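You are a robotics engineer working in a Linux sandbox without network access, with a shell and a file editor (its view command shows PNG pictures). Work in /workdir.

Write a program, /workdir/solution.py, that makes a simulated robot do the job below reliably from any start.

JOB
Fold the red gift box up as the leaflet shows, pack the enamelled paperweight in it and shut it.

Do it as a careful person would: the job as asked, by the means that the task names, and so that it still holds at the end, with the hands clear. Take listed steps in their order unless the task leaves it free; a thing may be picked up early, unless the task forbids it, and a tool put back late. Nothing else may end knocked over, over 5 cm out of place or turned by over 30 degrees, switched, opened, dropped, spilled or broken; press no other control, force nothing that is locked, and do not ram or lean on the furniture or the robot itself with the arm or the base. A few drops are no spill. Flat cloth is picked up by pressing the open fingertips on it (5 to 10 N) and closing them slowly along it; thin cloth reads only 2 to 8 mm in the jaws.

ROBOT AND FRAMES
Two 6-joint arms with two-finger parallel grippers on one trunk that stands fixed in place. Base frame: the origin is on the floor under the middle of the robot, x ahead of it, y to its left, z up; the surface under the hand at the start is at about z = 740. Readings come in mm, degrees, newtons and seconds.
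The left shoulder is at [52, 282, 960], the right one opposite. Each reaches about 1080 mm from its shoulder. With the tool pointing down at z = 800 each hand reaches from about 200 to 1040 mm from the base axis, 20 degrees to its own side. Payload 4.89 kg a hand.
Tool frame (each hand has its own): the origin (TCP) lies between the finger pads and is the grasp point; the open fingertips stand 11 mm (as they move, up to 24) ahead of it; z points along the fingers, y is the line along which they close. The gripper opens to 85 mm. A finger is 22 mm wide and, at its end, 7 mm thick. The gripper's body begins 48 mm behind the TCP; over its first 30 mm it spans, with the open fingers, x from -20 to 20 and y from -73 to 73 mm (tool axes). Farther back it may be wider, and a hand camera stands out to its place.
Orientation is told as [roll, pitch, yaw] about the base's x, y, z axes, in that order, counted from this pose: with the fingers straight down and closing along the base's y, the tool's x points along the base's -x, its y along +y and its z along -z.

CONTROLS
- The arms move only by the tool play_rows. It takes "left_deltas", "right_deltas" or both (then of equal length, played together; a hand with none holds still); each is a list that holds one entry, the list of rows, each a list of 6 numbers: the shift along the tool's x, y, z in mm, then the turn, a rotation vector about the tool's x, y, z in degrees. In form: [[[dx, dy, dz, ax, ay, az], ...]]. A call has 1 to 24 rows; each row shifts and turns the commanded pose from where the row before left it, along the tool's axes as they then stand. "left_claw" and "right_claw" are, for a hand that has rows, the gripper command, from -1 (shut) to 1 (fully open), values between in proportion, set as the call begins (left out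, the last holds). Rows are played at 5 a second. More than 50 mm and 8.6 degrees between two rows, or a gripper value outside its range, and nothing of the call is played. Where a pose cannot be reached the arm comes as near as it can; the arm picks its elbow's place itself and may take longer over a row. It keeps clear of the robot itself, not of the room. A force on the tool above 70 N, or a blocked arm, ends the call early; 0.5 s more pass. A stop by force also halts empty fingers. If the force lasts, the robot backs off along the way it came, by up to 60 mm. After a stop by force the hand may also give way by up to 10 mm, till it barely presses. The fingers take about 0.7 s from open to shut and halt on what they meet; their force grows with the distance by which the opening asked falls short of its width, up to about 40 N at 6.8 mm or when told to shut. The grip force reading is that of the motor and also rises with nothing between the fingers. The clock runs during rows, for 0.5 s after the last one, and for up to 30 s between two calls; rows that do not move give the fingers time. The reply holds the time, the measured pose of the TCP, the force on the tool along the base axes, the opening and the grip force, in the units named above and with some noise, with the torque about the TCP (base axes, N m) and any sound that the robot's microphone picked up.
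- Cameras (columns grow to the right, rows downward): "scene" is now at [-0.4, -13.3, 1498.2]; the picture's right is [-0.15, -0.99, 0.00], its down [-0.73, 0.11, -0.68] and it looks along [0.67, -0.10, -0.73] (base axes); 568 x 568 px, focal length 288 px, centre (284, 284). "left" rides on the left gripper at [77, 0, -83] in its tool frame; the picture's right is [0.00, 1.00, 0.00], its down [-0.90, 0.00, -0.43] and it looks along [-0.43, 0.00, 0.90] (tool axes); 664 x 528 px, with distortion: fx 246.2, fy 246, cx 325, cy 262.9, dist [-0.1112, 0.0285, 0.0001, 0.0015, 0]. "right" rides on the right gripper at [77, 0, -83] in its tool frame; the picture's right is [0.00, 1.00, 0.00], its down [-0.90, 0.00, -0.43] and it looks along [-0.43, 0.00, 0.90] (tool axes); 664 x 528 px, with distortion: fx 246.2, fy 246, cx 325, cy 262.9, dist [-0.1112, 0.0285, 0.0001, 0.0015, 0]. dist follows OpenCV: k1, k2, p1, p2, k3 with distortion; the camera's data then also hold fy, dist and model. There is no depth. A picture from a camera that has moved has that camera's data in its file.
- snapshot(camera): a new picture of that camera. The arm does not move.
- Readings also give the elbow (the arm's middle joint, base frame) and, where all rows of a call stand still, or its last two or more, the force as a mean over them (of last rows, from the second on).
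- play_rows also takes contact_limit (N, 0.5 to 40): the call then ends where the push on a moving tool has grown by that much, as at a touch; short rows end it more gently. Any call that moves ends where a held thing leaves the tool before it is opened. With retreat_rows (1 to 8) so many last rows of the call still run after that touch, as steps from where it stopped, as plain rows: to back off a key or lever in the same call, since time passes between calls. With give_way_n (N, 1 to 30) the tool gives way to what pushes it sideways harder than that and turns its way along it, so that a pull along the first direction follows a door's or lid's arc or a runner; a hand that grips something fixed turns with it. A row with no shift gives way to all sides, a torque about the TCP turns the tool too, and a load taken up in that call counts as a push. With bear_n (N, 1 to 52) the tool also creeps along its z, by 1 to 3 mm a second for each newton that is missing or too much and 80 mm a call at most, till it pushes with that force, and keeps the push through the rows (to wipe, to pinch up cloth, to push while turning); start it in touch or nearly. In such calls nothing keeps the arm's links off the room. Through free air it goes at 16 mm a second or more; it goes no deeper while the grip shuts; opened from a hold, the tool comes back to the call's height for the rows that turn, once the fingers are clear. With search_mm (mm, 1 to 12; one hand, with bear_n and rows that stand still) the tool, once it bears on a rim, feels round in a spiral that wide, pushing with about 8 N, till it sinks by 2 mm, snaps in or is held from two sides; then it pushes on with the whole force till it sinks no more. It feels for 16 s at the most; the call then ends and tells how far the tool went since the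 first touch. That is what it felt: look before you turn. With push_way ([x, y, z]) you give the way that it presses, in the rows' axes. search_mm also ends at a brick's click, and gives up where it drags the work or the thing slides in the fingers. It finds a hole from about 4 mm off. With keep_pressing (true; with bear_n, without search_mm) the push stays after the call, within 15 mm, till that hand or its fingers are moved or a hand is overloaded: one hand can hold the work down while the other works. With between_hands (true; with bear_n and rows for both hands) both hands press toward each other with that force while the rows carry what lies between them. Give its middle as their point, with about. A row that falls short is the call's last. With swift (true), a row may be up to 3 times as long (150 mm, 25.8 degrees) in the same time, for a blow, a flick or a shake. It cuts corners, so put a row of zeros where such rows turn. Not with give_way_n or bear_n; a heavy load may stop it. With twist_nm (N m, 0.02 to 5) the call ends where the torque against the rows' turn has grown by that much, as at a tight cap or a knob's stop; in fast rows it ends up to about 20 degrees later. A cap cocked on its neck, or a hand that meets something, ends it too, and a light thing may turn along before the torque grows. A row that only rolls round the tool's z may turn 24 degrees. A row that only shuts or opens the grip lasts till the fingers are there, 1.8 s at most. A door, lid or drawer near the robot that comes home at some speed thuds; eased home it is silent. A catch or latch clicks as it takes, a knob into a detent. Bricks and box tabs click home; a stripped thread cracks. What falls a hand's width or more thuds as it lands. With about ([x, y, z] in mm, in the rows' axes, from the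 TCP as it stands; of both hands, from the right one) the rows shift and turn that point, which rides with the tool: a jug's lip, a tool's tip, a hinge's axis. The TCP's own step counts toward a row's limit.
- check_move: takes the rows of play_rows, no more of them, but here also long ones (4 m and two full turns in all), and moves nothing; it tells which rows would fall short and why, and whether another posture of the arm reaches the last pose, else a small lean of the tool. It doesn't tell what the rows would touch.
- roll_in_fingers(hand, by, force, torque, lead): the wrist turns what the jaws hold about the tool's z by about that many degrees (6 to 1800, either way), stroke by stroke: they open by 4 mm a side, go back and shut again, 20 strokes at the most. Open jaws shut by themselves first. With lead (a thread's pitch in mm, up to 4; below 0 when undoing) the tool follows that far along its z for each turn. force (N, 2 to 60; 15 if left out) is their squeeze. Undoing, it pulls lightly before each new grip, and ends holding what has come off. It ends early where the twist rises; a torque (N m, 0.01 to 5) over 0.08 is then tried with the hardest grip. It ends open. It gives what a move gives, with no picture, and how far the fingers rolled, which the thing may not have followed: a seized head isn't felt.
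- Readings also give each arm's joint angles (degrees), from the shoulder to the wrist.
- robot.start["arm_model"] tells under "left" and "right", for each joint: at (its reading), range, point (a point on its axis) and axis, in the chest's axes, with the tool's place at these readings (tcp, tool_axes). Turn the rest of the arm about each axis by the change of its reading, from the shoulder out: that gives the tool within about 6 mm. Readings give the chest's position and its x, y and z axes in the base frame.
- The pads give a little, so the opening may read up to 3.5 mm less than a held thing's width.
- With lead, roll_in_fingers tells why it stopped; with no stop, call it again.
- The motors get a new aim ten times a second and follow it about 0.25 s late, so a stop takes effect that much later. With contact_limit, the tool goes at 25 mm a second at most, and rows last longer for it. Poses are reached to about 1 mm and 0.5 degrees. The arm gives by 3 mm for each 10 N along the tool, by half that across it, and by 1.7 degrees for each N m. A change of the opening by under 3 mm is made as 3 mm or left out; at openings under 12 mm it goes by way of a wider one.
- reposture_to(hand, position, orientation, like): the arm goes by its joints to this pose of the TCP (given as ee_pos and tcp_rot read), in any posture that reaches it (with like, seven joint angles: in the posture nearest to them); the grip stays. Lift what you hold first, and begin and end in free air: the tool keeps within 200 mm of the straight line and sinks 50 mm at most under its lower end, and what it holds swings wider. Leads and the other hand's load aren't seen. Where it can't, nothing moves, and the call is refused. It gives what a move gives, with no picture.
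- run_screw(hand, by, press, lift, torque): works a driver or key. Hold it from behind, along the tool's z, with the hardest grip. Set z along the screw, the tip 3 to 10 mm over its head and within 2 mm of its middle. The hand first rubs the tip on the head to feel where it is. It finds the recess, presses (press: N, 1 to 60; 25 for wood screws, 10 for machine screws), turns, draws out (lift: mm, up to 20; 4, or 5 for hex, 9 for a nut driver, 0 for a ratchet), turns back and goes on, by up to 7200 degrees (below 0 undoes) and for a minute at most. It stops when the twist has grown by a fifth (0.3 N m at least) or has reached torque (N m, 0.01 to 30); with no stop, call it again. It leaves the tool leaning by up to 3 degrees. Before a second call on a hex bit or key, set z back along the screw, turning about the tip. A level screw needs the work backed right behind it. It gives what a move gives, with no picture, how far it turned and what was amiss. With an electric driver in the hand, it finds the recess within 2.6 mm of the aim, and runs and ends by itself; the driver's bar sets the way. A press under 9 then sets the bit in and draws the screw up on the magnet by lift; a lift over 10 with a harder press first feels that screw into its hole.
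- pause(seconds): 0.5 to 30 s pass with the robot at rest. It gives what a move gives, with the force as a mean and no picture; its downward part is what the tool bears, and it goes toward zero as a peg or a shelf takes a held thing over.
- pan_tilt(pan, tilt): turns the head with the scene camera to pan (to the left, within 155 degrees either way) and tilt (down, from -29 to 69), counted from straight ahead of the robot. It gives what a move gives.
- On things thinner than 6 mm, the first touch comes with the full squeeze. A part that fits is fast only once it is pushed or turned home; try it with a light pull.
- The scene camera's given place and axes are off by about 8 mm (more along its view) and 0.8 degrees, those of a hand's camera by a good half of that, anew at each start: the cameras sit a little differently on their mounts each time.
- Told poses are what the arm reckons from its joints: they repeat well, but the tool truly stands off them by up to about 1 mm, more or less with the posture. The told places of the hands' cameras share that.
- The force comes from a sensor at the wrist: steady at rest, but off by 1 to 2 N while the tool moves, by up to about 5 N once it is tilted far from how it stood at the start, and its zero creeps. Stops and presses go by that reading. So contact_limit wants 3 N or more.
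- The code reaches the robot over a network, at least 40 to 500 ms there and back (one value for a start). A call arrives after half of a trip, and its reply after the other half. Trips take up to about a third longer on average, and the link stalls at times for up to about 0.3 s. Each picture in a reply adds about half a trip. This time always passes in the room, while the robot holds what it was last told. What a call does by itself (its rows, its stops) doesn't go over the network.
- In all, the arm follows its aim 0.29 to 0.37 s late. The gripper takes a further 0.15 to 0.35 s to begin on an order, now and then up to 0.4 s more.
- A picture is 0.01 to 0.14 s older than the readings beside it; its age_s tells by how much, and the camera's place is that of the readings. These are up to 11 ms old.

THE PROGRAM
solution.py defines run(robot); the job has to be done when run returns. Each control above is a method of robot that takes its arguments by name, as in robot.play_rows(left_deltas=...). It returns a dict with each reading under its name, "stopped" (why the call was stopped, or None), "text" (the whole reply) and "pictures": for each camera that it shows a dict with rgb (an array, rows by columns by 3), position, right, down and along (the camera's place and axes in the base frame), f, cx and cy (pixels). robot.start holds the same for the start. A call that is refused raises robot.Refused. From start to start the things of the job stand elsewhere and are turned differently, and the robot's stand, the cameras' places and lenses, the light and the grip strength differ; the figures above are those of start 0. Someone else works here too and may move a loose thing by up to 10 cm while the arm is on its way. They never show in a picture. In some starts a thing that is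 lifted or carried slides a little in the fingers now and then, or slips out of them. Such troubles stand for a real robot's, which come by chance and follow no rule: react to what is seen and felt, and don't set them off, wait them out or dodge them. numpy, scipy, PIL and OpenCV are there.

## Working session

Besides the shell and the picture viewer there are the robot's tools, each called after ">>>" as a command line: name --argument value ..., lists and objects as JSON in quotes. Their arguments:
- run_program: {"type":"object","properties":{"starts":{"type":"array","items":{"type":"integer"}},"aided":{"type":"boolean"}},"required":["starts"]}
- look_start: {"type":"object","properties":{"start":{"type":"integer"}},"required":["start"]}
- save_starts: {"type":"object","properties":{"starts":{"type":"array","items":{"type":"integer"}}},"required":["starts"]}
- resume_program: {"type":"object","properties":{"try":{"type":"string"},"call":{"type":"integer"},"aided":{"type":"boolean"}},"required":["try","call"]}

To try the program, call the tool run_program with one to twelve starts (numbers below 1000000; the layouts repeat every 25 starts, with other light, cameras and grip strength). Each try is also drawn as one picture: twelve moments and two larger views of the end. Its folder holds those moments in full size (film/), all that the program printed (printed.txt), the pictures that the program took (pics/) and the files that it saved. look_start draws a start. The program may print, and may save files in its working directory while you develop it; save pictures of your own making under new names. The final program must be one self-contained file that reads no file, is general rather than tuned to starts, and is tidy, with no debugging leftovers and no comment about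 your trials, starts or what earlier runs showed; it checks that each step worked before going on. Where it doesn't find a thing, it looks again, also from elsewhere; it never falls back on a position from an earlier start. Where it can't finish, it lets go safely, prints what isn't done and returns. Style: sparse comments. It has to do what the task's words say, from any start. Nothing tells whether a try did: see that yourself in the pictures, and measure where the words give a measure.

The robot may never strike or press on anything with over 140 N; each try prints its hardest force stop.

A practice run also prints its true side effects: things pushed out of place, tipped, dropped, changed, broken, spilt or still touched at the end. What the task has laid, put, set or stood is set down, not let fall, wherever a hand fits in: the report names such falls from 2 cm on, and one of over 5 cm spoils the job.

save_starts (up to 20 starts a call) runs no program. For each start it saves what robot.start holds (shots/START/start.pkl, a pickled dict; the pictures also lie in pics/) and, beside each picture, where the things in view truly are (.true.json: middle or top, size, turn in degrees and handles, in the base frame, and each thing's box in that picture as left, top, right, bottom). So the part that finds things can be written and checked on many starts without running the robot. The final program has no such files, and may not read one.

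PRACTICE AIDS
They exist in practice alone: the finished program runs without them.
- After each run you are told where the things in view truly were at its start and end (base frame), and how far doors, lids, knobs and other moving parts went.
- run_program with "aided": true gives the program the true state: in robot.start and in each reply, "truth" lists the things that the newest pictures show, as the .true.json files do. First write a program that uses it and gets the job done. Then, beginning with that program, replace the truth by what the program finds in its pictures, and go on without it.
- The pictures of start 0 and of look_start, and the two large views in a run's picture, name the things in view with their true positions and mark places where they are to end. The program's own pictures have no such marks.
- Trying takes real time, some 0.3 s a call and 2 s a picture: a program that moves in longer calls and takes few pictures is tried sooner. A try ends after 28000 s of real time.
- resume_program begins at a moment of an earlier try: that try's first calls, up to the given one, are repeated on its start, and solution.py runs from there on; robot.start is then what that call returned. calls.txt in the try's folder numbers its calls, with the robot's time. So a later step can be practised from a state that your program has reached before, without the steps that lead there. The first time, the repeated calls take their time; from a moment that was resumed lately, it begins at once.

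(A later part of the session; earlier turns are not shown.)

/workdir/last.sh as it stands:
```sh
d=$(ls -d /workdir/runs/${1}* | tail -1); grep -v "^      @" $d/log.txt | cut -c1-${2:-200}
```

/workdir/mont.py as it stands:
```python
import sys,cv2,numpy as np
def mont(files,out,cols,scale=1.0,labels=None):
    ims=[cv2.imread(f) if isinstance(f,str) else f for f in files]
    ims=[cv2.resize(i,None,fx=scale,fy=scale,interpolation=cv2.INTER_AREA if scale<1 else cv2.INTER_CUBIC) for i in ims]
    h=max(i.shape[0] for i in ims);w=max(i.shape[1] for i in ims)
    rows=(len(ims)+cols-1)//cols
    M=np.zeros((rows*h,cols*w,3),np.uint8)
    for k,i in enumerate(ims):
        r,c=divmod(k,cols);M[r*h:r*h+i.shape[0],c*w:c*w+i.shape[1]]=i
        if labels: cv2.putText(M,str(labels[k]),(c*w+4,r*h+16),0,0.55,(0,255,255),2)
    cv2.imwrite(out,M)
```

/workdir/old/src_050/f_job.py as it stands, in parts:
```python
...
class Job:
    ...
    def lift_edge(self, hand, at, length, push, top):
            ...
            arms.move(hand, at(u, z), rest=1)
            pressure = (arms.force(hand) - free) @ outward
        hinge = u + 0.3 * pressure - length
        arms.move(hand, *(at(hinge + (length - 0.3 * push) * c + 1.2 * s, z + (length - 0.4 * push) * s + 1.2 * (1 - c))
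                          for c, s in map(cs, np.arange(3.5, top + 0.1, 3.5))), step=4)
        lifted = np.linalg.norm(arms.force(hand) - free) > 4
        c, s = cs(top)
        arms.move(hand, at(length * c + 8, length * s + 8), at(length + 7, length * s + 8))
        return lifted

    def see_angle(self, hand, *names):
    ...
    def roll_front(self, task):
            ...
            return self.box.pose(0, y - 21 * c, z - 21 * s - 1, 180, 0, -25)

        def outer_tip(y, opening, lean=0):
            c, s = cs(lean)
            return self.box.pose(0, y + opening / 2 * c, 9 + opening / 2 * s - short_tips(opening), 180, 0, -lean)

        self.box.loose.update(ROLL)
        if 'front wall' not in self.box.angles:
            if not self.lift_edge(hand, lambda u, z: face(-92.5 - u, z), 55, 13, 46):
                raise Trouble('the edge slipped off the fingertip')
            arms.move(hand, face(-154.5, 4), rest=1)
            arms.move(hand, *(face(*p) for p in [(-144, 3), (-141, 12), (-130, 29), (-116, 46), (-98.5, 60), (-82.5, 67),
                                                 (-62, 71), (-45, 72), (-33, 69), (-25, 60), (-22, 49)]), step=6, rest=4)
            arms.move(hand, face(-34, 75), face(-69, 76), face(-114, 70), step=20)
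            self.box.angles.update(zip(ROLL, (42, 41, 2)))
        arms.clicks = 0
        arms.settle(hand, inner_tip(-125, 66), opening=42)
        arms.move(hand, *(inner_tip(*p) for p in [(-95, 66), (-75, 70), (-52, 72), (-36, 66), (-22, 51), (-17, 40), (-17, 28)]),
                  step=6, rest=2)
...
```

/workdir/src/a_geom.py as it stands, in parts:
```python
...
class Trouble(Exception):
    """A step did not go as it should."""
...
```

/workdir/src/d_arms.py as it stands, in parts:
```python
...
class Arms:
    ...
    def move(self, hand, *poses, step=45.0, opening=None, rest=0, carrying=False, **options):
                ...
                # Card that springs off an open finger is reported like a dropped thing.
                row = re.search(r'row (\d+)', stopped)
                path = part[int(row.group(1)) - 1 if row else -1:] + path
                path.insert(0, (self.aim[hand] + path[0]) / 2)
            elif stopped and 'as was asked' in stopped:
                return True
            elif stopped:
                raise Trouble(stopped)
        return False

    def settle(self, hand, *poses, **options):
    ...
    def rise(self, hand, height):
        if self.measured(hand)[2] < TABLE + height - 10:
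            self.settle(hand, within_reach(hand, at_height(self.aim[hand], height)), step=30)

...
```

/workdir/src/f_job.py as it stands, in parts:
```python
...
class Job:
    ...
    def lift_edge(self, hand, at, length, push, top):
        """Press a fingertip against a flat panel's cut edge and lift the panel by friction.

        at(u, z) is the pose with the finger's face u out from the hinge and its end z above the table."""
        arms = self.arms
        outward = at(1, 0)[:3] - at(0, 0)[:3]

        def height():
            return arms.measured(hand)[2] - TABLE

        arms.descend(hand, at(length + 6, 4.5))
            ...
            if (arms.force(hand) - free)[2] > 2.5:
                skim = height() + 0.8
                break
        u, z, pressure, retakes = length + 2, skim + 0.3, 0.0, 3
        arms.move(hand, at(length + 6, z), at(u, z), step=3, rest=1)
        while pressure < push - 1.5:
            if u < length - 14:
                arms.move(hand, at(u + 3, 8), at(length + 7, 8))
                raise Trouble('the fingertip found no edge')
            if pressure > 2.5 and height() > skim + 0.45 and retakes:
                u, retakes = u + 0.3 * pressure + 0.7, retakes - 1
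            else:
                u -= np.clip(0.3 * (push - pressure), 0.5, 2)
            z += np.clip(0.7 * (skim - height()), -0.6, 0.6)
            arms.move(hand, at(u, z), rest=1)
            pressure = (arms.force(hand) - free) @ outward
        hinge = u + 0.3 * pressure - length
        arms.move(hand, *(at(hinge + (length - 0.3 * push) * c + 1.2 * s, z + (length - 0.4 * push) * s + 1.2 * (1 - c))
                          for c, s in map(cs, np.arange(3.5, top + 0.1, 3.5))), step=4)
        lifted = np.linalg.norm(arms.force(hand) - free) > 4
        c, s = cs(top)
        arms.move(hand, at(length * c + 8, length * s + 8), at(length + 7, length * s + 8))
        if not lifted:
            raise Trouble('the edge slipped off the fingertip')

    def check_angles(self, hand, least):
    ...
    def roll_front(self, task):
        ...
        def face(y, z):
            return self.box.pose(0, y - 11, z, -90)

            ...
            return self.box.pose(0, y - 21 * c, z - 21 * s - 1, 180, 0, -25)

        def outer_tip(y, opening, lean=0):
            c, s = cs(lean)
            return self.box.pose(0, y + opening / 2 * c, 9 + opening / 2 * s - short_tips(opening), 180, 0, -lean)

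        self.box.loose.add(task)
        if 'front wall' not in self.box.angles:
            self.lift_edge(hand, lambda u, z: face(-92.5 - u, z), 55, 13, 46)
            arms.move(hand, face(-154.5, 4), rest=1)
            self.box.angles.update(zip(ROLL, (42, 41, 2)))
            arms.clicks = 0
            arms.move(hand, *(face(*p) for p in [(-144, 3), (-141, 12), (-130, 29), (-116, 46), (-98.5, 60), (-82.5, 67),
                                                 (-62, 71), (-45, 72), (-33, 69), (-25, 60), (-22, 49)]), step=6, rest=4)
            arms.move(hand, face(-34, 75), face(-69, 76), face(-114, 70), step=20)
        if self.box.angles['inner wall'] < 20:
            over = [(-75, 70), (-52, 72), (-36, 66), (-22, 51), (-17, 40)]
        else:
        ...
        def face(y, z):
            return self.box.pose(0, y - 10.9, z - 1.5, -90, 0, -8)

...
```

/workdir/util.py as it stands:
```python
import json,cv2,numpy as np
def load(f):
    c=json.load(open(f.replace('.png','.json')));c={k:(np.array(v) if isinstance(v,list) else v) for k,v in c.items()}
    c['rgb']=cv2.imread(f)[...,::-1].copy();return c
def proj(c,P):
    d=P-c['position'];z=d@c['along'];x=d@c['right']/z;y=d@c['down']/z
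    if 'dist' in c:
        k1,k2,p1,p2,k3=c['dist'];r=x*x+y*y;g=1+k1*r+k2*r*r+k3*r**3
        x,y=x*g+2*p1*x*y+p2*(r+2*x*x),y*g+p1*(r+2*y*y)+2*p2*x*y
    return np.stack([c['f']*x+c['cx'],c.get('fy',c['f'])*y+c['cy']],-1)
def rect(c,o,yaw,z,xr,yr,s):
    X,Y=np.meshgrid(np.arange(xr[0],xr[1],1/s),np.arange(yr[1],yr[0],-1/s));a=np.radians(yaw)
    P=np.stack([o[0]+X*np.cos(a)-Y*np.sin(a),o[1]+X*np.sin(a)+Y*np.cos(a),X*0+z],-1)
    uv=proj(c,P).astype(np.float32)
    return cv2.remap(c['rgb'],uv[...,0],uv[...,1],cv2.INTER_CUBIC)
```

```bash
cd /workdir && python3 - <<'EOF'
import sys; sys.path.insert(0,'tmp'); from ed import *
sub(F,'''        """Press a fingertip against a flat panel's cut edge and lift the panel by friction.
''','''        """Press a fingertip against a flat panel's cut edge and lift it by friction; tells whether it was felt to rise.
''')
sub(F,"""                raise Trouble('the fingertip found no edge')
""","""                return False
""")
sub(F,"""        if not lifted:
            raise Trouble('the edge slipped off the fingertip')
""","""        return lifted
""")
sub(F,"""            self.lift_edge(hand, lambda u, z: face(-92.5 - u, z), 55, 13, 46)
""","""            if not self.lift_edge(hand, lambda u, z: face(-92.5 - u, z), 55, 13, 46):
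                raise Trouble('its edge did not come up')
""")
EOF
cat > tmp/t_ang.py <<'EOF'
import sys,glob,pickle,json,re,numpy as np
from PIL import Image
exec(''.join(open(f).read() for f in sorted(glob.glob('/workdir/src/[a-f]_*.py'))))
EOF
cat tmp/ov.py | head -30; ls runs/085_start55/state*; awk '$2>110 && $2<114 || $2>221 && $2<226 || $2>295 && $2<299' runs/085_start55/calls.txt
```

```text
import sys,glob,pickle,json
sys.path.insert(0,'/workdir')
src=''.join(open(f).read() for f in sorted(glob.glob('/workdir/src/[a-f]_*.py')))
exec(src)
from util import load
from mont import mont
def get(run,n):
    d=glob.glob(f'/workdir/runs/{run}*')[0]
    k=pickle.load(open(f'{d}/look_{int(n):03d}.pkl','rb'))
    for f in sorted(glob.glob(d+'/pics/*.png')):
        if k['camera'] in f:
            j=json.load(open(f.replace('.png','.json')))
            if np.linalg.norm(np.array(j['position'])-k['position'])<0.05: best=f
    c=load(best)
    return View(k['camera'],c,k['mounts'][k['camera']]),Box(*k['box'],k['angles'],k['loose']),k,best
def draw(view,box,sc=1.5):
    im=cv2.resize(np.uint8(view.rgb[...,::-1]),None,fx=sc,fy=sc)
    points,normals,_=silhouette(view,box)
    px=view.project(box.world(points))
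    hits=np.abs(find_edges(view,px,normals,2.5))<2.5
    misses=(sample(view.clear,px-3*normals,0)>0.5)|(sample(view.redness,px+4*normals)>RED)
    for p,h,m in zip(px,hits,misses):
        cv2.circle(im,tuple(np.int32((p+.5)*sc)),2,(0,255,0) if h else (255,0,255) if m else (255,255,0),-1)
    return im
if __name__=='__main__':
    ims=[]
    for n in sys.argv[2].split(','):
        v,b,k,f=get(sys.argv[1],n); print(f,agreement(v,b),{a:round(x) for a,x in k['angles'].items()},k['loose'])
        ims.append(draw(v,b,1.5 if ',' not in sys.argv[2] else 1.1))
    mont(ims,'/workdir/tmp/a.png',min(2,len(ims)),1.0)
runs/085_start55/state_find_0.pkl
runs/085_start55/state_side+_52.pkl
runs/085_start55/state_side-_112.pkl
runs/085_start55/state_side-_224.pkl
runs/085_start55/state_side-_298.pkl
runs/085_start55/state_side-_372.pkl
runs/085_start55/state_side-_443.pkl
57 110.6 s play_rows
58 112.5 s play_rows
59 112.9 s snapshot
114 221.3 s check_move
115 224.2 s play_rows
116 224.5 s snapshot
117 225.4 s check_move
160 297.6 s play_rows
161 297.9 s snapshot
162 298.8 s check_move
```

```bash
cd /workdir && ls && cat build.sh && grep -n "def lift_edge" -A75 src/f_job.py
```

```text
build.sh
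dev.py
exp.py
exp_close.py
exp_pinch.py
last.sh
lib0.py
mont.py
old
pics
res.sh
runs
shots
show.py
solution.py
src
start0
tmp
util.py
#!/bin/bash
# build.sh final | build.sh dev ['extra python lines']
cd /workdir; cat src/[a-f]_*.py > solution.py
if [ "$1" = dev ]; then cat dev.py >> solution.py; echo "$2" >> solution.py; fi
python3 -c "import ast;ast.parse(open('solution.py').read())" && python3 -m pyflakes solution.py 2>/dev/null | head
274:    def lift_edge(self, hand, at, length, push, top):
275-        """Press a fingertip against a flat panel's cut edge and lift it by friction; tells whether it was felt to rise.
276-
277-        at(u, z) is the pose with the finger's face u out from the hinge and its end z above the table."""
278-        arms = self.arms
279-        outward = at(1, 0)[:3] - at(0, 0)[:3]
280-
281-        def height():
282-            return arms.measured(hand)[2] - TABLE
283-
284-        arms.descend(hand, at(length + 6, 4.5))
285-        free = arms.force(hand)
286-        # A panel that juts far over the table's edge droops.
287-        skim = 0.7 if self.table.support(at(length - 11, 0)) > -20 else -5
288-        for depth in (-1.8, -2.6, -3.4):
289-            arms.move(hand, at(length + 6, depth), step=1, rest=2)
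290-            if (arms.force(hand) - free)[2] > 2.5:
291-                skim = height() + 0.8
292-                break
293-        u, z, pressure, retakes = length + 2, skim + 0.3, 0.0, 3
294-        arms.move(hand, at(length + 6, z), at(u, z), step=3, rest=1)
295-        while pressure < push - 1.5:
296-            if u < length - 14:
297-                arms.move(hand, at(u + 3, 8), at(length + 7, 8))
298-                return False
299-            if pressure > 2.5 and height() > skim + 0.45 and retakes:
300-                u, retakes = u + 0.3 * pressure + 0.7, retakes - 1
301-            else:
302-                u -= np.clip(0.3 * (push - pressure), 0.5, 2)
303-            z += np.clip(0.7 * (skim - height()), -0.6, 0.6)
304-            arms.move(hand, at(u, z), rest=1)
305-            pressure = (arms.force(hand) - free) @ outward
306-        hinge = u + 0.3 * pressure - length
307-        arms.move(hand, *(at(hinge + (length - 0.3 * push) * c + 1.2 * s, z + (length - 0.4 * push) * s + 1.2 * (1 - c))
308-                          for c, s in map(cs, np.arange(3.5, top + 0.1, 3.5))), step=4)
309-        lifted = np.linalg.norm(arms.force(hand) - free) > 4
310-        c, s = cs(top)
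311-        arms.move(hand, at(length * c + 8, length * s + 8), at(length + 7, length * s + 8))
312-        return lifted
313-
314-    def check_angles(self, hand, least):
315-        """Look at panels that were just bent; each has to stand at its least angle or more."""
316-        self.box.loose.update(least)
317-        view = self.look(hand)
318-        for name in least:
319-            angle = read_angle(view, self.box, name)
320-            if angle < least[name]:
321-                raise Trouble(f'the {name} stands at only {angle:.0f} degrees')
322-            self.box.angles[name] = angle
323-            self.box.loose.discard(name)
324-
325-    def fold_side(self, name):
326-        """Bend a side far over, so that it springs back upright."""
327-        station, view = self.take_station(name)
328-        hand, (x, y, outward) = station.worker, PANELS[name][1]
329-        hinge, length, radius = self.box.child(x, y, outward), 43.3, 34
330-
331-        def at(u, z):
332-            return hinge.pose(u + 11, 0, z, station.spots[0][3] - outward)
333-
334-        def against(angle):
335-            c, s = cs(angle)
336-            if angle <= 90:
337-                return at((length - 1) * c + s, max(1.4 + (length - 1) * (s - 1) + radius, 2))
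338-            return at(radius * c + 1.35 * s, 1.4 + radius * s - 1.35 * c)
339-
340-        angle = read_angle(view, self.box, name) if name in self.box.loose else 0
341-        ears = [ear + name[-1] for ear in ('front ear', 'back ear')]
342-        self.box.loose.update(ears + [name])
343-        if angle < 35:
344-            self.lift_edge(hand, at, length, 15, 50)
345-        if angle < 80:
346-            over = 154 if angle < 70 else 154 + 0.7 * (87 - angle)
347-            self.arms.move(hand, at(length + 7, 40), at(length + 7, 4))
348-            self.arms.move(hand, *map(against, np.arange(over, 13, -7.5)[::-1]), rest=2)
349-            self.arms.pause(10)
```

```bash
cd /workdir && cat dev.py && cat res.sh && ls runs | tail -30
```

```text
# ======== development overlay ========
import pickle, os, time, traceback
np.set_printoptions(precision=1, suppress=True, linewidth=220)
RESUME = None
STOP_AFTER = None
ONCE = False
_T = {}
_print=print; _NOTES=[]
def print(*a,**k):
    with open('log.txt','a') as f: _print(*a,**k,file=f)
    t=' '.join(map(str,a))
    if t and not t.startswith((' ','*','got')): _NOTES.append(t[:70])
_SH = {'left side':'side-','right side':'side+','left front ear':'front ear-','right front ear':'front ear+','left back ear':'back ear-','right back ear':'back ear+','left lid wing':'wing-','right lid wing':'wing+','lid flap':'flap'}
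def _short(n): return ''.join(w[0] for w in n.rstrip('+-').split())+(n[-1] if n[-1] in '+-' else '') if n!='flap' else 'fl'
def _truth(r):
    t=r.get('truth')
    if t:
        t=t['things'] if isinstance(t,dict) else t
        for x in t:
            n=x['name'].replace('red gift box ',''); _T[_SH.get(n,n)]=x
        _T['fresh']={_SH.get(x['name'].replace('red gift box ',''),x['name'].replace('red gift box ','')) for x in t}
def _angs(): return ' '.join(f"{_short(n)}={_T[n]['now']:.0f}" for n in PANELS if n in _T and abs(_T[n].get('now',0))>.6)
_LAST={}
def _changes():
    out=[]
    for n in PANELS:
        if n in _T and abs(_T[n].get('now',0)-_LAST.get(n,0))>1.5: _LAST[n]=_T[n]['now']; out.append(f"{_short(n)}={_LAST[n]:.0f}")
    w=_T.get('enamelled paperweight')
    if w and np.linalg.norm(np.subtract(w['centre'],_LAST.get('w',0)))>2: _LAST['w']=w['centre']; out.append(f"pw{np.round(w['centre'])}")
    return ' '.join(out)
def _true_box():
    b=_T.get('red gift box')
    if not b: return None
    P=[(0,0)];Q=[b['centre'][:2]]
    for n in ('side-','side+','front wall','back wall'):
        if n in _T['fresh']: P.append(PANELS[n][1][:2]);Q.append(_T[n]['pivot'][:2])
    P=np.array(P,float);Q=np.array(Q,float); a=[np.radians(b['yaw'])]
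    if len(P)>2:
        H=(P-P.mean(0)).T@(Q-Q.mean(0)); a.append(np.arctan2(H[0,1]-H[1,0],H[0,0]+H[1,1]))
    yaw=np.degrees(np.angle(np.exp(1j*np.array(a)).sum()))
    return Place(*(Q-P@turn([0,0,yaw])[:2,:2].T).mean(0),yaw,TABLE)
def _err(box):
    t=_true_box()
    return '' if t is None else f"err{t.local(box.origin)[:2]}{wrap(box.yaw-t.yaw):.1f}"
class _Robot:
    def __init__(s,r): s._r=r; s.start=r.start; s.Refused=r.Refused; s.n=0; s.pics=0; s.clock=0; s.top=0
    def __getattr__(s,k):
        f=getattr(s._r,k)
        def g(**a):
            r=f(**a); _truth(r); s.n+=1; s.clock=r.get('clock',s.clock)
            if r.get('stopped') and 'as was asked' not in r['stopped']: print('   STOP',r['stopped'][:110])
            for l in r['text'].splitlines():
                if l.startswith('heard'): print('  ',l,f'[{s.clock:.0f}]')
            return r
        return g
_look,_do,_move,_find,_survey=Job.look,Job.do,Arms.move,Job.find,Job.survey
_J=[None]; _LK=[]
def _save(job,view,tag):
    d=dict(job.__dict__); keep=dict(mounts=job.mounts,angles=job.box.angles,loose=job.box.loose)
    keep['box']=(*job.box.origin[:2],job.box.yaw); keep['camera']=view.name; keep['truth']={k:v for k,v in _T.items()}
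    keep['position']=view.position; keep['tag']=tag
    pickle.dump(keep,open(f'look_{job.robot.n:03d}.pkl','wb'))
def look(self,hand,**k):
    b=self.box; v0=self.view; got=[]
    self.view=lambda c:(got.append(v0(c)),got[-1])[1]
    try: return _look(self,hand,**k)
    finally:
        del self.view
        h,s=agreement(got[0],self.box)
        _LK.append(f"{hand[0]}{self.robot.n}:{h}/{s:.2f} d{self.box.gap(b):.0f} {_err(self.box)}"+''.join(f" {_short(n)}{self.box.angles[n]-_T[n]['now']:+.0f}" for n in SWAYING if n in self.box.angles and n in _T)); _save(self,got[0],self.agenda()[0])
def do(self,task):
    _J[0]=self; _LK.clear(); t0=self.robot.clock
    st={k:v for k,v in self.__dict__.items() if k not in('robot','arms','box','table')}
    if self.box: st['angles'],st['loose']=self.box.angles,self.box.loose
    st['box']=self.box and (*self.box.origin[:2],self.box.yaw); st['table']=self.table and self.table.__dict__; st['aim']=self.arms.aim
    pickle.dump(st,open(f"state_{task.replace(' ','_')}_{t0:.0f}.pkl",'wb'))
    try: _do(self,task)
    except Trouble as e:
        if ONCE: print('TROUBLE',e); raise SystemExit
        raise
    finally:
        est=' '.join(f'{_short(n)}={a:.0f}' for n,a in (self.box.angles if self.box else {}).items() if n in (task,'side'+task[-1]) or (task in('shut','flap') and n in SWAYING))
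        print(f"* {task} [{t0:.1f}-{self.robot.clock:.0f}] box{self.box.origin[:2].round() if self.box else ''}{self.box.yaw if self.box else 0:.0f} est {est} | true {_angs()}")
        if _LK: print('    ',' ; '.join(_LK))
    if task==STOP_AFTER: raise SystemExit
def move(self,hand,*p,**k):
    try: return _move(self,hand,*p,**k)
    finally:
        j=_J[0]
        if j and j.box and j.agenda():
            print(f"      @{self.robot.n} {hand[0]} {j.box.local(self.measured(hand)[:3])} F{self.force(hand)@j.box.axes} w{self.width(hand):.0f}",_changes())
def find(self):
    _find(self); print('   calib',{k:v.round(1).tolist() for k,v in self.mounts.items()},_err(self.box),'edge',round(self.table.edge))
def survey(self):
    _survey(self); print('   survey',self.box.origin[:2].round(),round(self.box.yaw),_err(self.box))
Job.look,Job.do,Arms.move,Job.find,Job.survey=look,do,move,find,survey
for _n in('carry','slide'):
    def _w(f,n):
        def g(self,goal,*a):
            print(f'   {n} {self.box.origin[:2].round()}{self.box.yaw:.0f} -> {goal.origin[:2]}{goal.yaw:.0f}',end=' ')
            try: f(self,goal,*a)
            finally: print(f'got {self.box.origin[:2].round()}{self.box.yaw:.0f}')
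        return g
    setattr(Job,_n,_w(getattr(Job,_n),_n))
_fw=find_weight
def find_weight(view,table,near,shift,*a):
    p=_fw(view,table,near,shift,*a); w=_T.get('enamelled paperweight')
    print('   weight',view.name,p and p.lie,w and w.get('tilt'),p and p.origin[:2].round(),(p.origin[:2]-w['centre'][:2],round(wrap(2*(p.yaw-w['yaw']))/2)) if p and w else '')
    return p
_init,_run=Job.__init__,run
def init(self,robot):
    _init(self,robot)
    if RESUME:
        st=pickle.load(open(RESUME,'rb')); self.arms.aim=st.pop('aim')
        st['box']=Box(*st['box'],st.pop('angles'),st.pop('loose')); t=Table.__new__(Table); t.__dict__.update(st['table']); st['table']=t
        st.pop('floor',None); self.__dict__.update(st); robot.clock=robot.start['clock']
Job.__init__=init
def run(robot):
    try: _run(_Robot(robot))
    except SystemExit: pass
    except Exception: print(traceback.format_exc()); _print(traceback.format_exc()[-500:])
    _print(' | '.join(_NOTES)); _print(_angs())
#!/bin/bash
# res.sh RUN STATEPATTERN 'extra' : builds the dev program and prints the call to resume from
cd /workdir; d=$(ls -d runs/$1*); f=$(ls $d/state_$2*.pkl | head -1); t=$(echo $f | sed 's/.*_\([0-9]*\).pkl/\1/')
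./build.sh dev "RESUME='/workdir/$f'; $3"
echo $d $f; awk -v t=$t '{if ($2>t-3 && $2<t+3) print}' $d/calls.txt
078_start37
079_start26
080_start62
080_start63
080_start64
080_start65
080_start66
080_start67
080_start68
080_start69
080_start70
080_start71
080_start72
080_start73
081_start62
082_start62
083_start62
084_start62
085_start50
085_start51
085_start52
085_start53
085_start54
085_start55
085_start56
085_start57
085_start58
085_start59
085_start60
085_start74
```

```bash
cd /workdir && sed -n 349,440p src/f_job.py; ./last.sh 085_start55 200 | sed 's/| true.*//' | tail -30; ./build.sh dev "RESUME='/workdir/runs/085_start55/state_side-_112.pkl'; STOP_AFTER='side-'"
```

```text
            self.arms.pause(10)
            self.arms.move(hand, *map(against, np.arange(over, 64, -15)))
        self.box.angles.update({name: 87, **dict.fromkeys(ears, -19)})
        self.arms.rise(hand, self.height)
        self.check_angles(hand, {name: 78})

    def fold_ear(self, name):
        hand = self.take_station(name)[0].worker
        s, k, side = ENDS[name[-1]], SIGN[hand], 'side' + name[-1]

        def at(x, y, z=7):
            return self.box.pose(s * x, k * y, z, 180)

        self.arms.descend(hand, at(142, 66))
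        self.box.loose.add(name)
        # Halfway the finger slides upward, which lifts the ear's corner over the slots in the base.
        sweep = [(132, 75), (122, 82), (112, 95), (100, 105), (85, 104), (70, 97), (58, 87), (52, 77),
                 (55, 68, 14), (58, 60, 21), (58, 53, 21), (57, 44, 14), (60, 35), (67.5, 28.7)]
        if self.arms.move(hand, *(at(*p) for p in sweep), rest=2, contact_limit=12):
            self.arms.move(hand, self.arms.aim[hand] + np.r_[self.box.axes @ [0, 10 * k, 5], 0, 0, 0], step=4)
            raise Trouble('it caught on something')
        self.arms.pause(4)
        self.arms.move(hand, at(54, 33), at(42, 41), at(38, 41), step=15)
        self.box.angles[name] = 90
        self.arms.rise(hand, self.height)
        self.check_angles(hand, {side: 65, name: 72})
        if hand == LEFT:
            outside = self.box.pose(s * 120, 0, 25, 180)
            self.arms.move(hand, at_height(outside, self.height))
            self.arms.descend(hand, outside)
            self.arms.move(hand, self.box.pose(s * 102.5, 0, 25, 180), step=10, rest=8)
            self.arms.move(hand, outside, step=10)
            self.arms.rise(hand, self.height)
            self.check_angles(hand, {side: 75})

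    def roll_front(self, task):
        """Raise the front wall, roll it over the ears and press its tabs home."""
        arms, hand = self.arms, self.take_station(task)[0].worker

        def face(y, z):
            return self.box.pose(0, y - 11, z, -90)

        def inner_tip(y, z):
            c, s = cs(25)
            return self.box.pose(0, y - 21 * c, z - 21 * s - 1, 180, 0, -25)

        def outer_tip(y, opening, lean=0):
            c, s = cs(lean)
            return self.box.pose(0, y + opening / 2 * c, 9 + opening / 2 * s - short_tips(opening), 180, 0, -lean)

        self.box.loose.add(task)
        if 'front wall' not in self.box.angles:
            if not self.lift_edge(hand, lambda u, z: face(-92.5 - u, z), 55, 13, 46):
                raise Trouble('its edge did not come up')
            arms.move(hand, face(-154.5, 4), rest=1)
            self.box.angles.update(zip(ROLL, (42, 41, 2)))
            arms.clicks = 0
            arms.move(hand, *(face(*p) for p in [(-144, 3), (-141, 12), (-130, 29), (-116, 46), (-98.5, 60), (-82.5, 67),
                                                 (-62, 71), (-45, 72), (-33, 69), (-25, 60), (-22, 49)]), step=6, rest=4)
            arms.move(hand, face(-34, 75), face(-69, 76), face(-114, 70), step=20)
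        if self.box.angles['inner wall'] < 20:
            over = [(-75, 70), (-52, 72), (-36, 66), (-22, 51), (-17, 40)]
        else:
            over = [(-70, 66), (-60, 60), (-56, 52), (-46, 50), (-32, 49), (-21, 44)]
        arms.settle(hand, inner_tip(-125, 66), opening=42)
        arms.move(hand, *(inner_tip(*p) for p in [(-95, 66), *over, (-17, 28)]), step=6, rest=2)
        self.box.angles.update(zip(ROLL, (52, 57, 41)))
        for opening, lean in [(38, 10), (32, 0), (25, 0)]:
            arms.move(hand, outer_tip(-58, opening, lean), step=5, opening=opening, rest=2)
        for _ in range(10):
            # A slight lift keeps the tabs from jamming on the base before they reach their slots.
            width = arms.width(hand)
            arms.move(hand, outer_tip(-58.5, max(width - 6, 8)) + [0, 0, 3 * (width < 23), 0, 0, 0],
                      step=3, opening=max(width - 12, 0), rest=4)
            if width < 14:
                break
        arms.move(hand, outer_tip(-68, 30), opening=30, rest=3)
        arms.rise(hand, 70)
        for x in (0, 50, -50):
            arms.settle(hand, self.box.pose(x, -52, 62, 180), opening=0)
            arms.move(hand, self.box.pose(x, -52, 48, 180), self.box.pose(x, -52, 39, 180), step=3, rest=3)
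            arms.rise(hand, 62)
            if arms.clicks >= 2:
                break
        else:
            raise Trouble('the tabs did not click home')
        self.box.angles.update(zip(ROLL, (90, 88, 92)))
        self.box.angles.update({kind + end: 90 for kind in ('side', 'front ear') for end in ENDS})
        self.box.loose.discard(task)
        arms.rise(hand, self.height)
        self.look(hand)

   calib {'scene': [6.4, 6.0, -17.6, -0.0, 0.2, 0.8], 'left': [2.4, 2.8, 3.2, -0.2, -0.5, 0.1], 'right': [0.1, -2.4, 0.8, 0.4, 0.1, -0.0]} err[-0.3  0.1]-0.2 edge 592
* find [0.0-52] box[743.  23.]-176 est  
* side+ [51.7-112] box[744.  24.]-176 est s+=90 
     l35:178/0.93 d1 err[-0.3 -0.5]0.1 ; r43:155/0.97 d1 err[ 0.2 -0.3]-0.0 ; r59:116/1.00 d1 err[ 0.6 -0.8]-0.2
   carry [744.  24.]-176 -> [696.  20.]0       @63 r [338.6 352.1 149.7] F[ 0.  -0.8  0.5] w0 
got [695.  22.]0
* side- [112.5-206] box[695.  22.]-0 est  
     l67:161/0.99 d2 err[-0.7 -0.2]-0.2 ; l77:144/0.99 d1 err[-0.6 -0. ]-0.1 ; r82:133/0.99 d1 err[-1.  -0.6]-0.2 ; l90:148/0.99 d1 err[-0.5  0.6]-0.2
side-: the edge slipped off the fingertip
   survey [698.  22.] 0 err[0.8 0.2]-0.0
* side- [224.2-280] box[697.  22.]-0 est  
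     l119:70/1.00 d1 err[ 0.6 -0.3]0.1 ; r127:103/0.94 d1 err[-0.3  0.5]-0.2
side-: the edge slipped off the fingertip
   survey [699.  22.] 0 err[ 0.2 -0. ]0.0
* side- [297.6-353] box[699.  22.]-0 est  
     r166:102/0.99 d1 err[-0.5 -0.7]-0.1 ; l174:94/0.94 d1 err[-0.   0.3]-0.1
side-: the fingertip found no edge
   survey [701.  22.] 0 err[0.6 0. ]0.1
* side- [371.7-424] box[700.  22.]-0 est  
     l212:70/1.00 d0 err[ 0.4 -0.1]0.1 ; r220:103/0.94 d1 err[-0.3  0.6]-0.1
side-: the fingertip found no edge
   survey [702.  22.] 0 err[ 0.4 -0.1]0.1
* side- [442.6-500] box[702.  23.]-0 est  
     r260:96/0.97 d1 err[-0.6 -0.5]0.1 ; l268:93/0.95 d1 err[-0.4  0.7]-0.0
side-: the fingertip found no edge
Not done: side-, front ear+, front ear-, back ear+, back ear-, front wall, back wall, wing+, wing-, flap, pack, shut
```

>>> resume_program --try "085_start55" --call 59 --aided true

```text
start 55: the program ran to its end; ended at 228 s after 51 calls; force stops 0; side effects: gift is still touched; picture: runs/086_start55/film.png
truly, at the start (base frame, mm): red gift box middle [743.0, 23.0, 741.0], turned -176.0 degrees; enamelled paperweight middle [786.0, -325.0, 751.0], turned 62.0 degrees; red gift box inside top [743.0, 21.0, 743.0], turned -176.0 degrees; red gift box right front ear middle [625.0, 95.0, 741.0], turned to -0.0 degrees (shut 90.0, open 0.0); red gift box inner wall middle [735.0, 150.0, 741.0], turned to -0.0 degrees (shut 90.0, open 0.0); red gift box wall top middle [736.0, 126.0, 741.0], turned to -0.0 degrees (shut 90.0, open 0.0); red gift box front wall middle [738.0, 101.0, 741.0], turned to -0.0 degrees (shut 90.0, open 0.0); red gift box right lid wing middle [651.0, -138.0, 741.0], turned to 0.0 degrees (shut 90.0, open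 0.0); red gift box right side middle [630.0, 15.0, 741.0], turned to 0.0 degrees (shut 90.0, open 0.0); red gift box lid flap middle [758.0, -197.0, 741.0], turned to 0.0 degrees (shut 90.0, open 0.0); red gift box left front ear middle [851.0, 110.0, 741.0], turned to -0.0 degrees (shut 90.0, open 0.0); red gift box right back ear middle [636.0, -62.0, 741.0], turned to 0.0 degrees (shut 90.0, open 0.0); red gift box lid middle [753.0, -128.0, 741.0], turned to -0.0 degrees (shut 90.0, open 0.0); red gift box left side middle [856.0, 30.0, 741.0], turned to 0.0 degrees (shut 90.0, open 0.0); red gift box back wall middle [748.0, -55.0, 741.0], turned to -0.0 degrees (shut 90.0, open 0.0)
truly, at the end (base frame, mm): red gift box middle [698.0, 21.0, 741.0], turned 0.0 degrees; enamelled paperweight middle [786.0, -325.0, 751.0], turned 62.0 degrees; red gift box inside top [698.0, 22.0, 743.0], turned 0.0 degrees; red gift box right side middle [790.0, 21.0, 763.0], turned to 88.4 degrees (shut 90.0, open 0.0); red gift box front wall middle [698.0, -58.0, 742.0], turned to 0.2 degrees (shut 90.0, open 0.0); red gift box back wall middle [698.0, 99.0, 741.0], turned to 0.2 degrees (shut 90.0, open 0.0); red gift box right front ear middle [799.0, -58.0, 763.0], turned to -18.5 degrees (shut 90.0, open 0.0); red gift box wall top middle [698.0, -82.0, 742.0], turned to -0.0 degrees (shut 90.0, open 0.0); red gift box right back ear middle [797.0, 97.0, 763.0], turned to -18.5 degrees (shut 90.0, open 0.0); red gift box left side middle [605.0, 21.0, 763.0], turned to 86.9 degrees (shut 90.0, open 0.0); red gift box inner wall middle [698.0, -107.0, 742.0], turned to -0.0 degrees (shut 90.0, open 0.0); red gift box left front ear middle [599.0, -59.0, 763.0], turned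 to -12.8 degrees (shut 90.0, open 0.0); red gift box left back ear middle [599.0, 98.0, 762.0], turned to -13.0 degrees (shut 90.0, open 0.0); red gift box lid middle [697.0, 172.0, 742.0], turned to -0.0 degrees (shut 90.0, open 0.0); red gift box right lid wing middle [800.0, 175.0, 742.0], turned to -0.0 degrees (shut 90.0, open 0.0); red gift box left lid wing middle [595.0, 174.0, 742.0], turned to 0.2 degrees (shut 90.0, open 0.0)
truly, parts that move: red gift box right front ear turns from 90 (shut) to 0 (open) degrees: -0 at the start, -38.1 to -0 on the way, -18.5 at the end; red gift box inner wall turns from 90 (shut) to 0 (open) degrees: -0 at the start, -0 to -0 on the way, -0 at the end; red gift box wall top turns from 90 (shut) to 0 (open) degrees: -0 at the start, -0 to -0 on the way, -0 at the end; red gift box front wall turns from 90 (shut) to 0 (open) degrees: -0 at the start, -0 to 0.2 on the way, 0.2 at the end; red gift box right lid wing turns from 90 (shut) to 0 (open) degrees: 0 at the start, 0 to 0 on the way, -0 at the end; red gift box right side turns from 90 (shut) to 0 (open) degrees: 0 at the start, 0 to 148.8 on the way, 88.4 at the end; red gift box lid flap turns from 90 (shut) to 0 (open) degrees: 0 at the start, 0 to 0 on the way, -0 at the end; red gift box left front ear turns from 90 (shut) to 0 (open) degrees: -0 at the start, -27.9 to 0.2 on the way, -12.8 at the end

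s+=88 fe+=-18 be+=-18 s-=87 fe-=-13 be-=-13
```

```bash
cd /workdir && ./build.sh dev "RESUME='/workdir/runs/085_start55/state_side-_298.pkl'; STOP_AFTER='side-'"
```

```text
(no output)
```

>>> resume_program --try "085_start55" --call 161 --aided true

```text
start 55: the program ran to its end; ended at 376 s after 42 calls; force stops 0; side effects: gift is still touched; picture: runs/087_start55/film.png
truly, at the start (base frame, mm): red gift box middle [743.0, 23.0, 741.0], turned -176.0 degrees; enamelled paperweight middle [786.0, -325.0, 751.0], turned 62.0 degrees; red gift box inside top [743.0, 21.0, 743.0], turned -176.0 degrees; red gift box right front ear middle [625.0, 95.0, 741.0], turned to -0.0 degrees (shut 90.0, open 0.0); red gift box inner wall middle [735.0, 150.0, 741.0], turned to -0.0 degrees (shut 90.0, open 0.0); red gift box wall top middle [736.0, 126.0, 741.0], turned to -0.0 degrees (shut 90.0, open 0.0); red gift box front wall middle [738.0, 101.0, 741.0], turned to -0.0 degrees (shut 90.0, open 0.0); red gift box right lid wing middle [651.0, -138.0, 741.0], turned to 0.0 degrees (shut 90.0, open 0.0); red gift box right side middle [630.0, 15.0, 741.0], turned to 0.0 degrees (shut 90.0, open 0.0); red gift box lid flap middle [758.0, -197.0, 741.0], turned to 0.0 degrees (shut 90.0, open 0.0); red gift box left front ear middle [851.0, 110.0, 741.0], turned to -0.0 degrees (shut 90.0, open 0.0); red gift box right back ear middle [636.0, -62.0, 741.0], turned to 0.0 degrees (shut 90.0, open 0.0); red gift box lid middle [753.0, -128.0, 741.0], turned to -0.0 degrees (shut 90.0, open 0.0); red gift box left side middle [856.0, 30.0, 741.0], turned to 0.0 degrees (shut 90.0, open 0.0); red gift box back wall middle [748.0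, -55.0, 741.0], turned to -0.0 degrees (shut 90.0, open 0.0)
truly, at the end (base frame, mm): red gift box middle [700.0, 22.0, 741.0], turned 0.0 degrees; enamelled paperweight middle [786.0, -325.0, 751.0], turned 62.0 degrees; red gift box inside top [700.0, 24.0, 743.0], turned 0.0 degrees; red gift box right side middle [793.0, 22.0, 763.0], turned to 88.3 degrees (shut 90.0, open 0.0); red gift box front wall middle [701.0, -56.0, 742.0], turned to 0.1 degrees (shut 90.0, open 0.0); red gift box back wall middle [700.0, 100.0, 741.0], turned to 0.2 degrees (shut 90.0, open 0.0); red gift box right front ear middle [801.0, -57.0, 763.0], turned to -18.4 degrees (shut 90.0, open 0.0); red gift box wall top middle [701.0, -81.0, 742.0], turned to -0.0 degrees (shut 90.0, open 0.0); red gift box right back ear middle [800.0, 99.0, 763.0], turned to -18.4 degrees (shut 90.0, open 0.0); red gift box left side middle [608.0, 22.0, 763.0], turned to 88.4 degrees (shut 90.0, open 0.0); red gift box inner wall middle [701.0, -106.0, 742.0], turned to -0.0 degrees (shut 90.0, open 0.0); red gift box left front ear middle [600.0, -57.0, 763.0], turned to -18.4 degrees (shut 90.0, open 0.0); red gift box left back ear middle [601.0, 98.0, 763.0], turned to -18.4 degrees (shut 90.0, open 0.0); red gift box lid middle [700.0, 173.0, 742.0], turned to -0.1 degrees (shut 90.0, open 0.0); red gift box right lid wing middle [803.0, 176.0, 742.0], turned to -0.0 degrees (shut 90.0, open 0.0); red gift box left lid wing middle [598.0, 176.0, 742.0], turned to 0.3 degrees (shut 90.0, open 0.0)
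truly, parts that move: red gift box right front ear turns from 90 (shut) to 0 (open) degrees: -0 at the start, -18.6 to -0 on the way, -18.4 at the end; red gift box inner wall turns from 90 (shut) to 0 (open) degrees: -0 at the start, -0 to -0 on the way, -0 at the end; red gift box wall top turns from 90 (shut) to 0 (open) degrees: -0 at the start, -0 to -0 on the way, -0 at the end; red gift box front wall turns from 90 (shut) to 0 (open) degrees: -0 at the start, -0 to 0.1 on the way, 0.1 at the end; red gift box right lid wing turns from 90 (shut) to 0 (open) degrees: 0 at the start, 0 to 0 on the way, -0 at the end; red gift box right side turns from 90 (shut) to 0 (open) degrees: 0 at the start, 0 to 90 on the way, 88.3 at the end; red gift box lid flap turns from 90 (shut) to 0 (open) degrees: 0 at the start, 0 to 0 on the way, -0 at the end; red gift box left front ear turns from 90 (shut) to 0 (open) degrees: -0 at the start, -37.8 to 0.3 on the way, -18.4 at the end

s+=88 fe+=-18 be+=-18 s-=88 fe-=-18 be-=-18
```

```bash
cd /workdir && ./build.sh final && cp -r src old/src_088 && wc -l solution.py && tail -20 solution.py && grep -n "truth\|pickle\|open(" solution.py | head
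```

```text
1557 solution.py
def run(robot):
    job = Job(robot)
    failures = []
    while job.agenda():
        task = job.agenda()[0]
        try:
            if failures[-1:] == [task] and task != 'find':
                job.survey()
            job.do(task)
        except (Trouble, robot.Refused) as trouble:
            print(f'{task}: {trouble}')
            failures.append(task)
            job.margin += 15 * isinstance(trouble, OutOfReach)
            if failures.count(task) > 4:
                print('Not done:', ', '.join(job.agenda()))
                break
    try:
        job.park()
    except (Trouble, robot.Refused) as trouble:
        print(f'The hands could not be parked: {trouble}')
```

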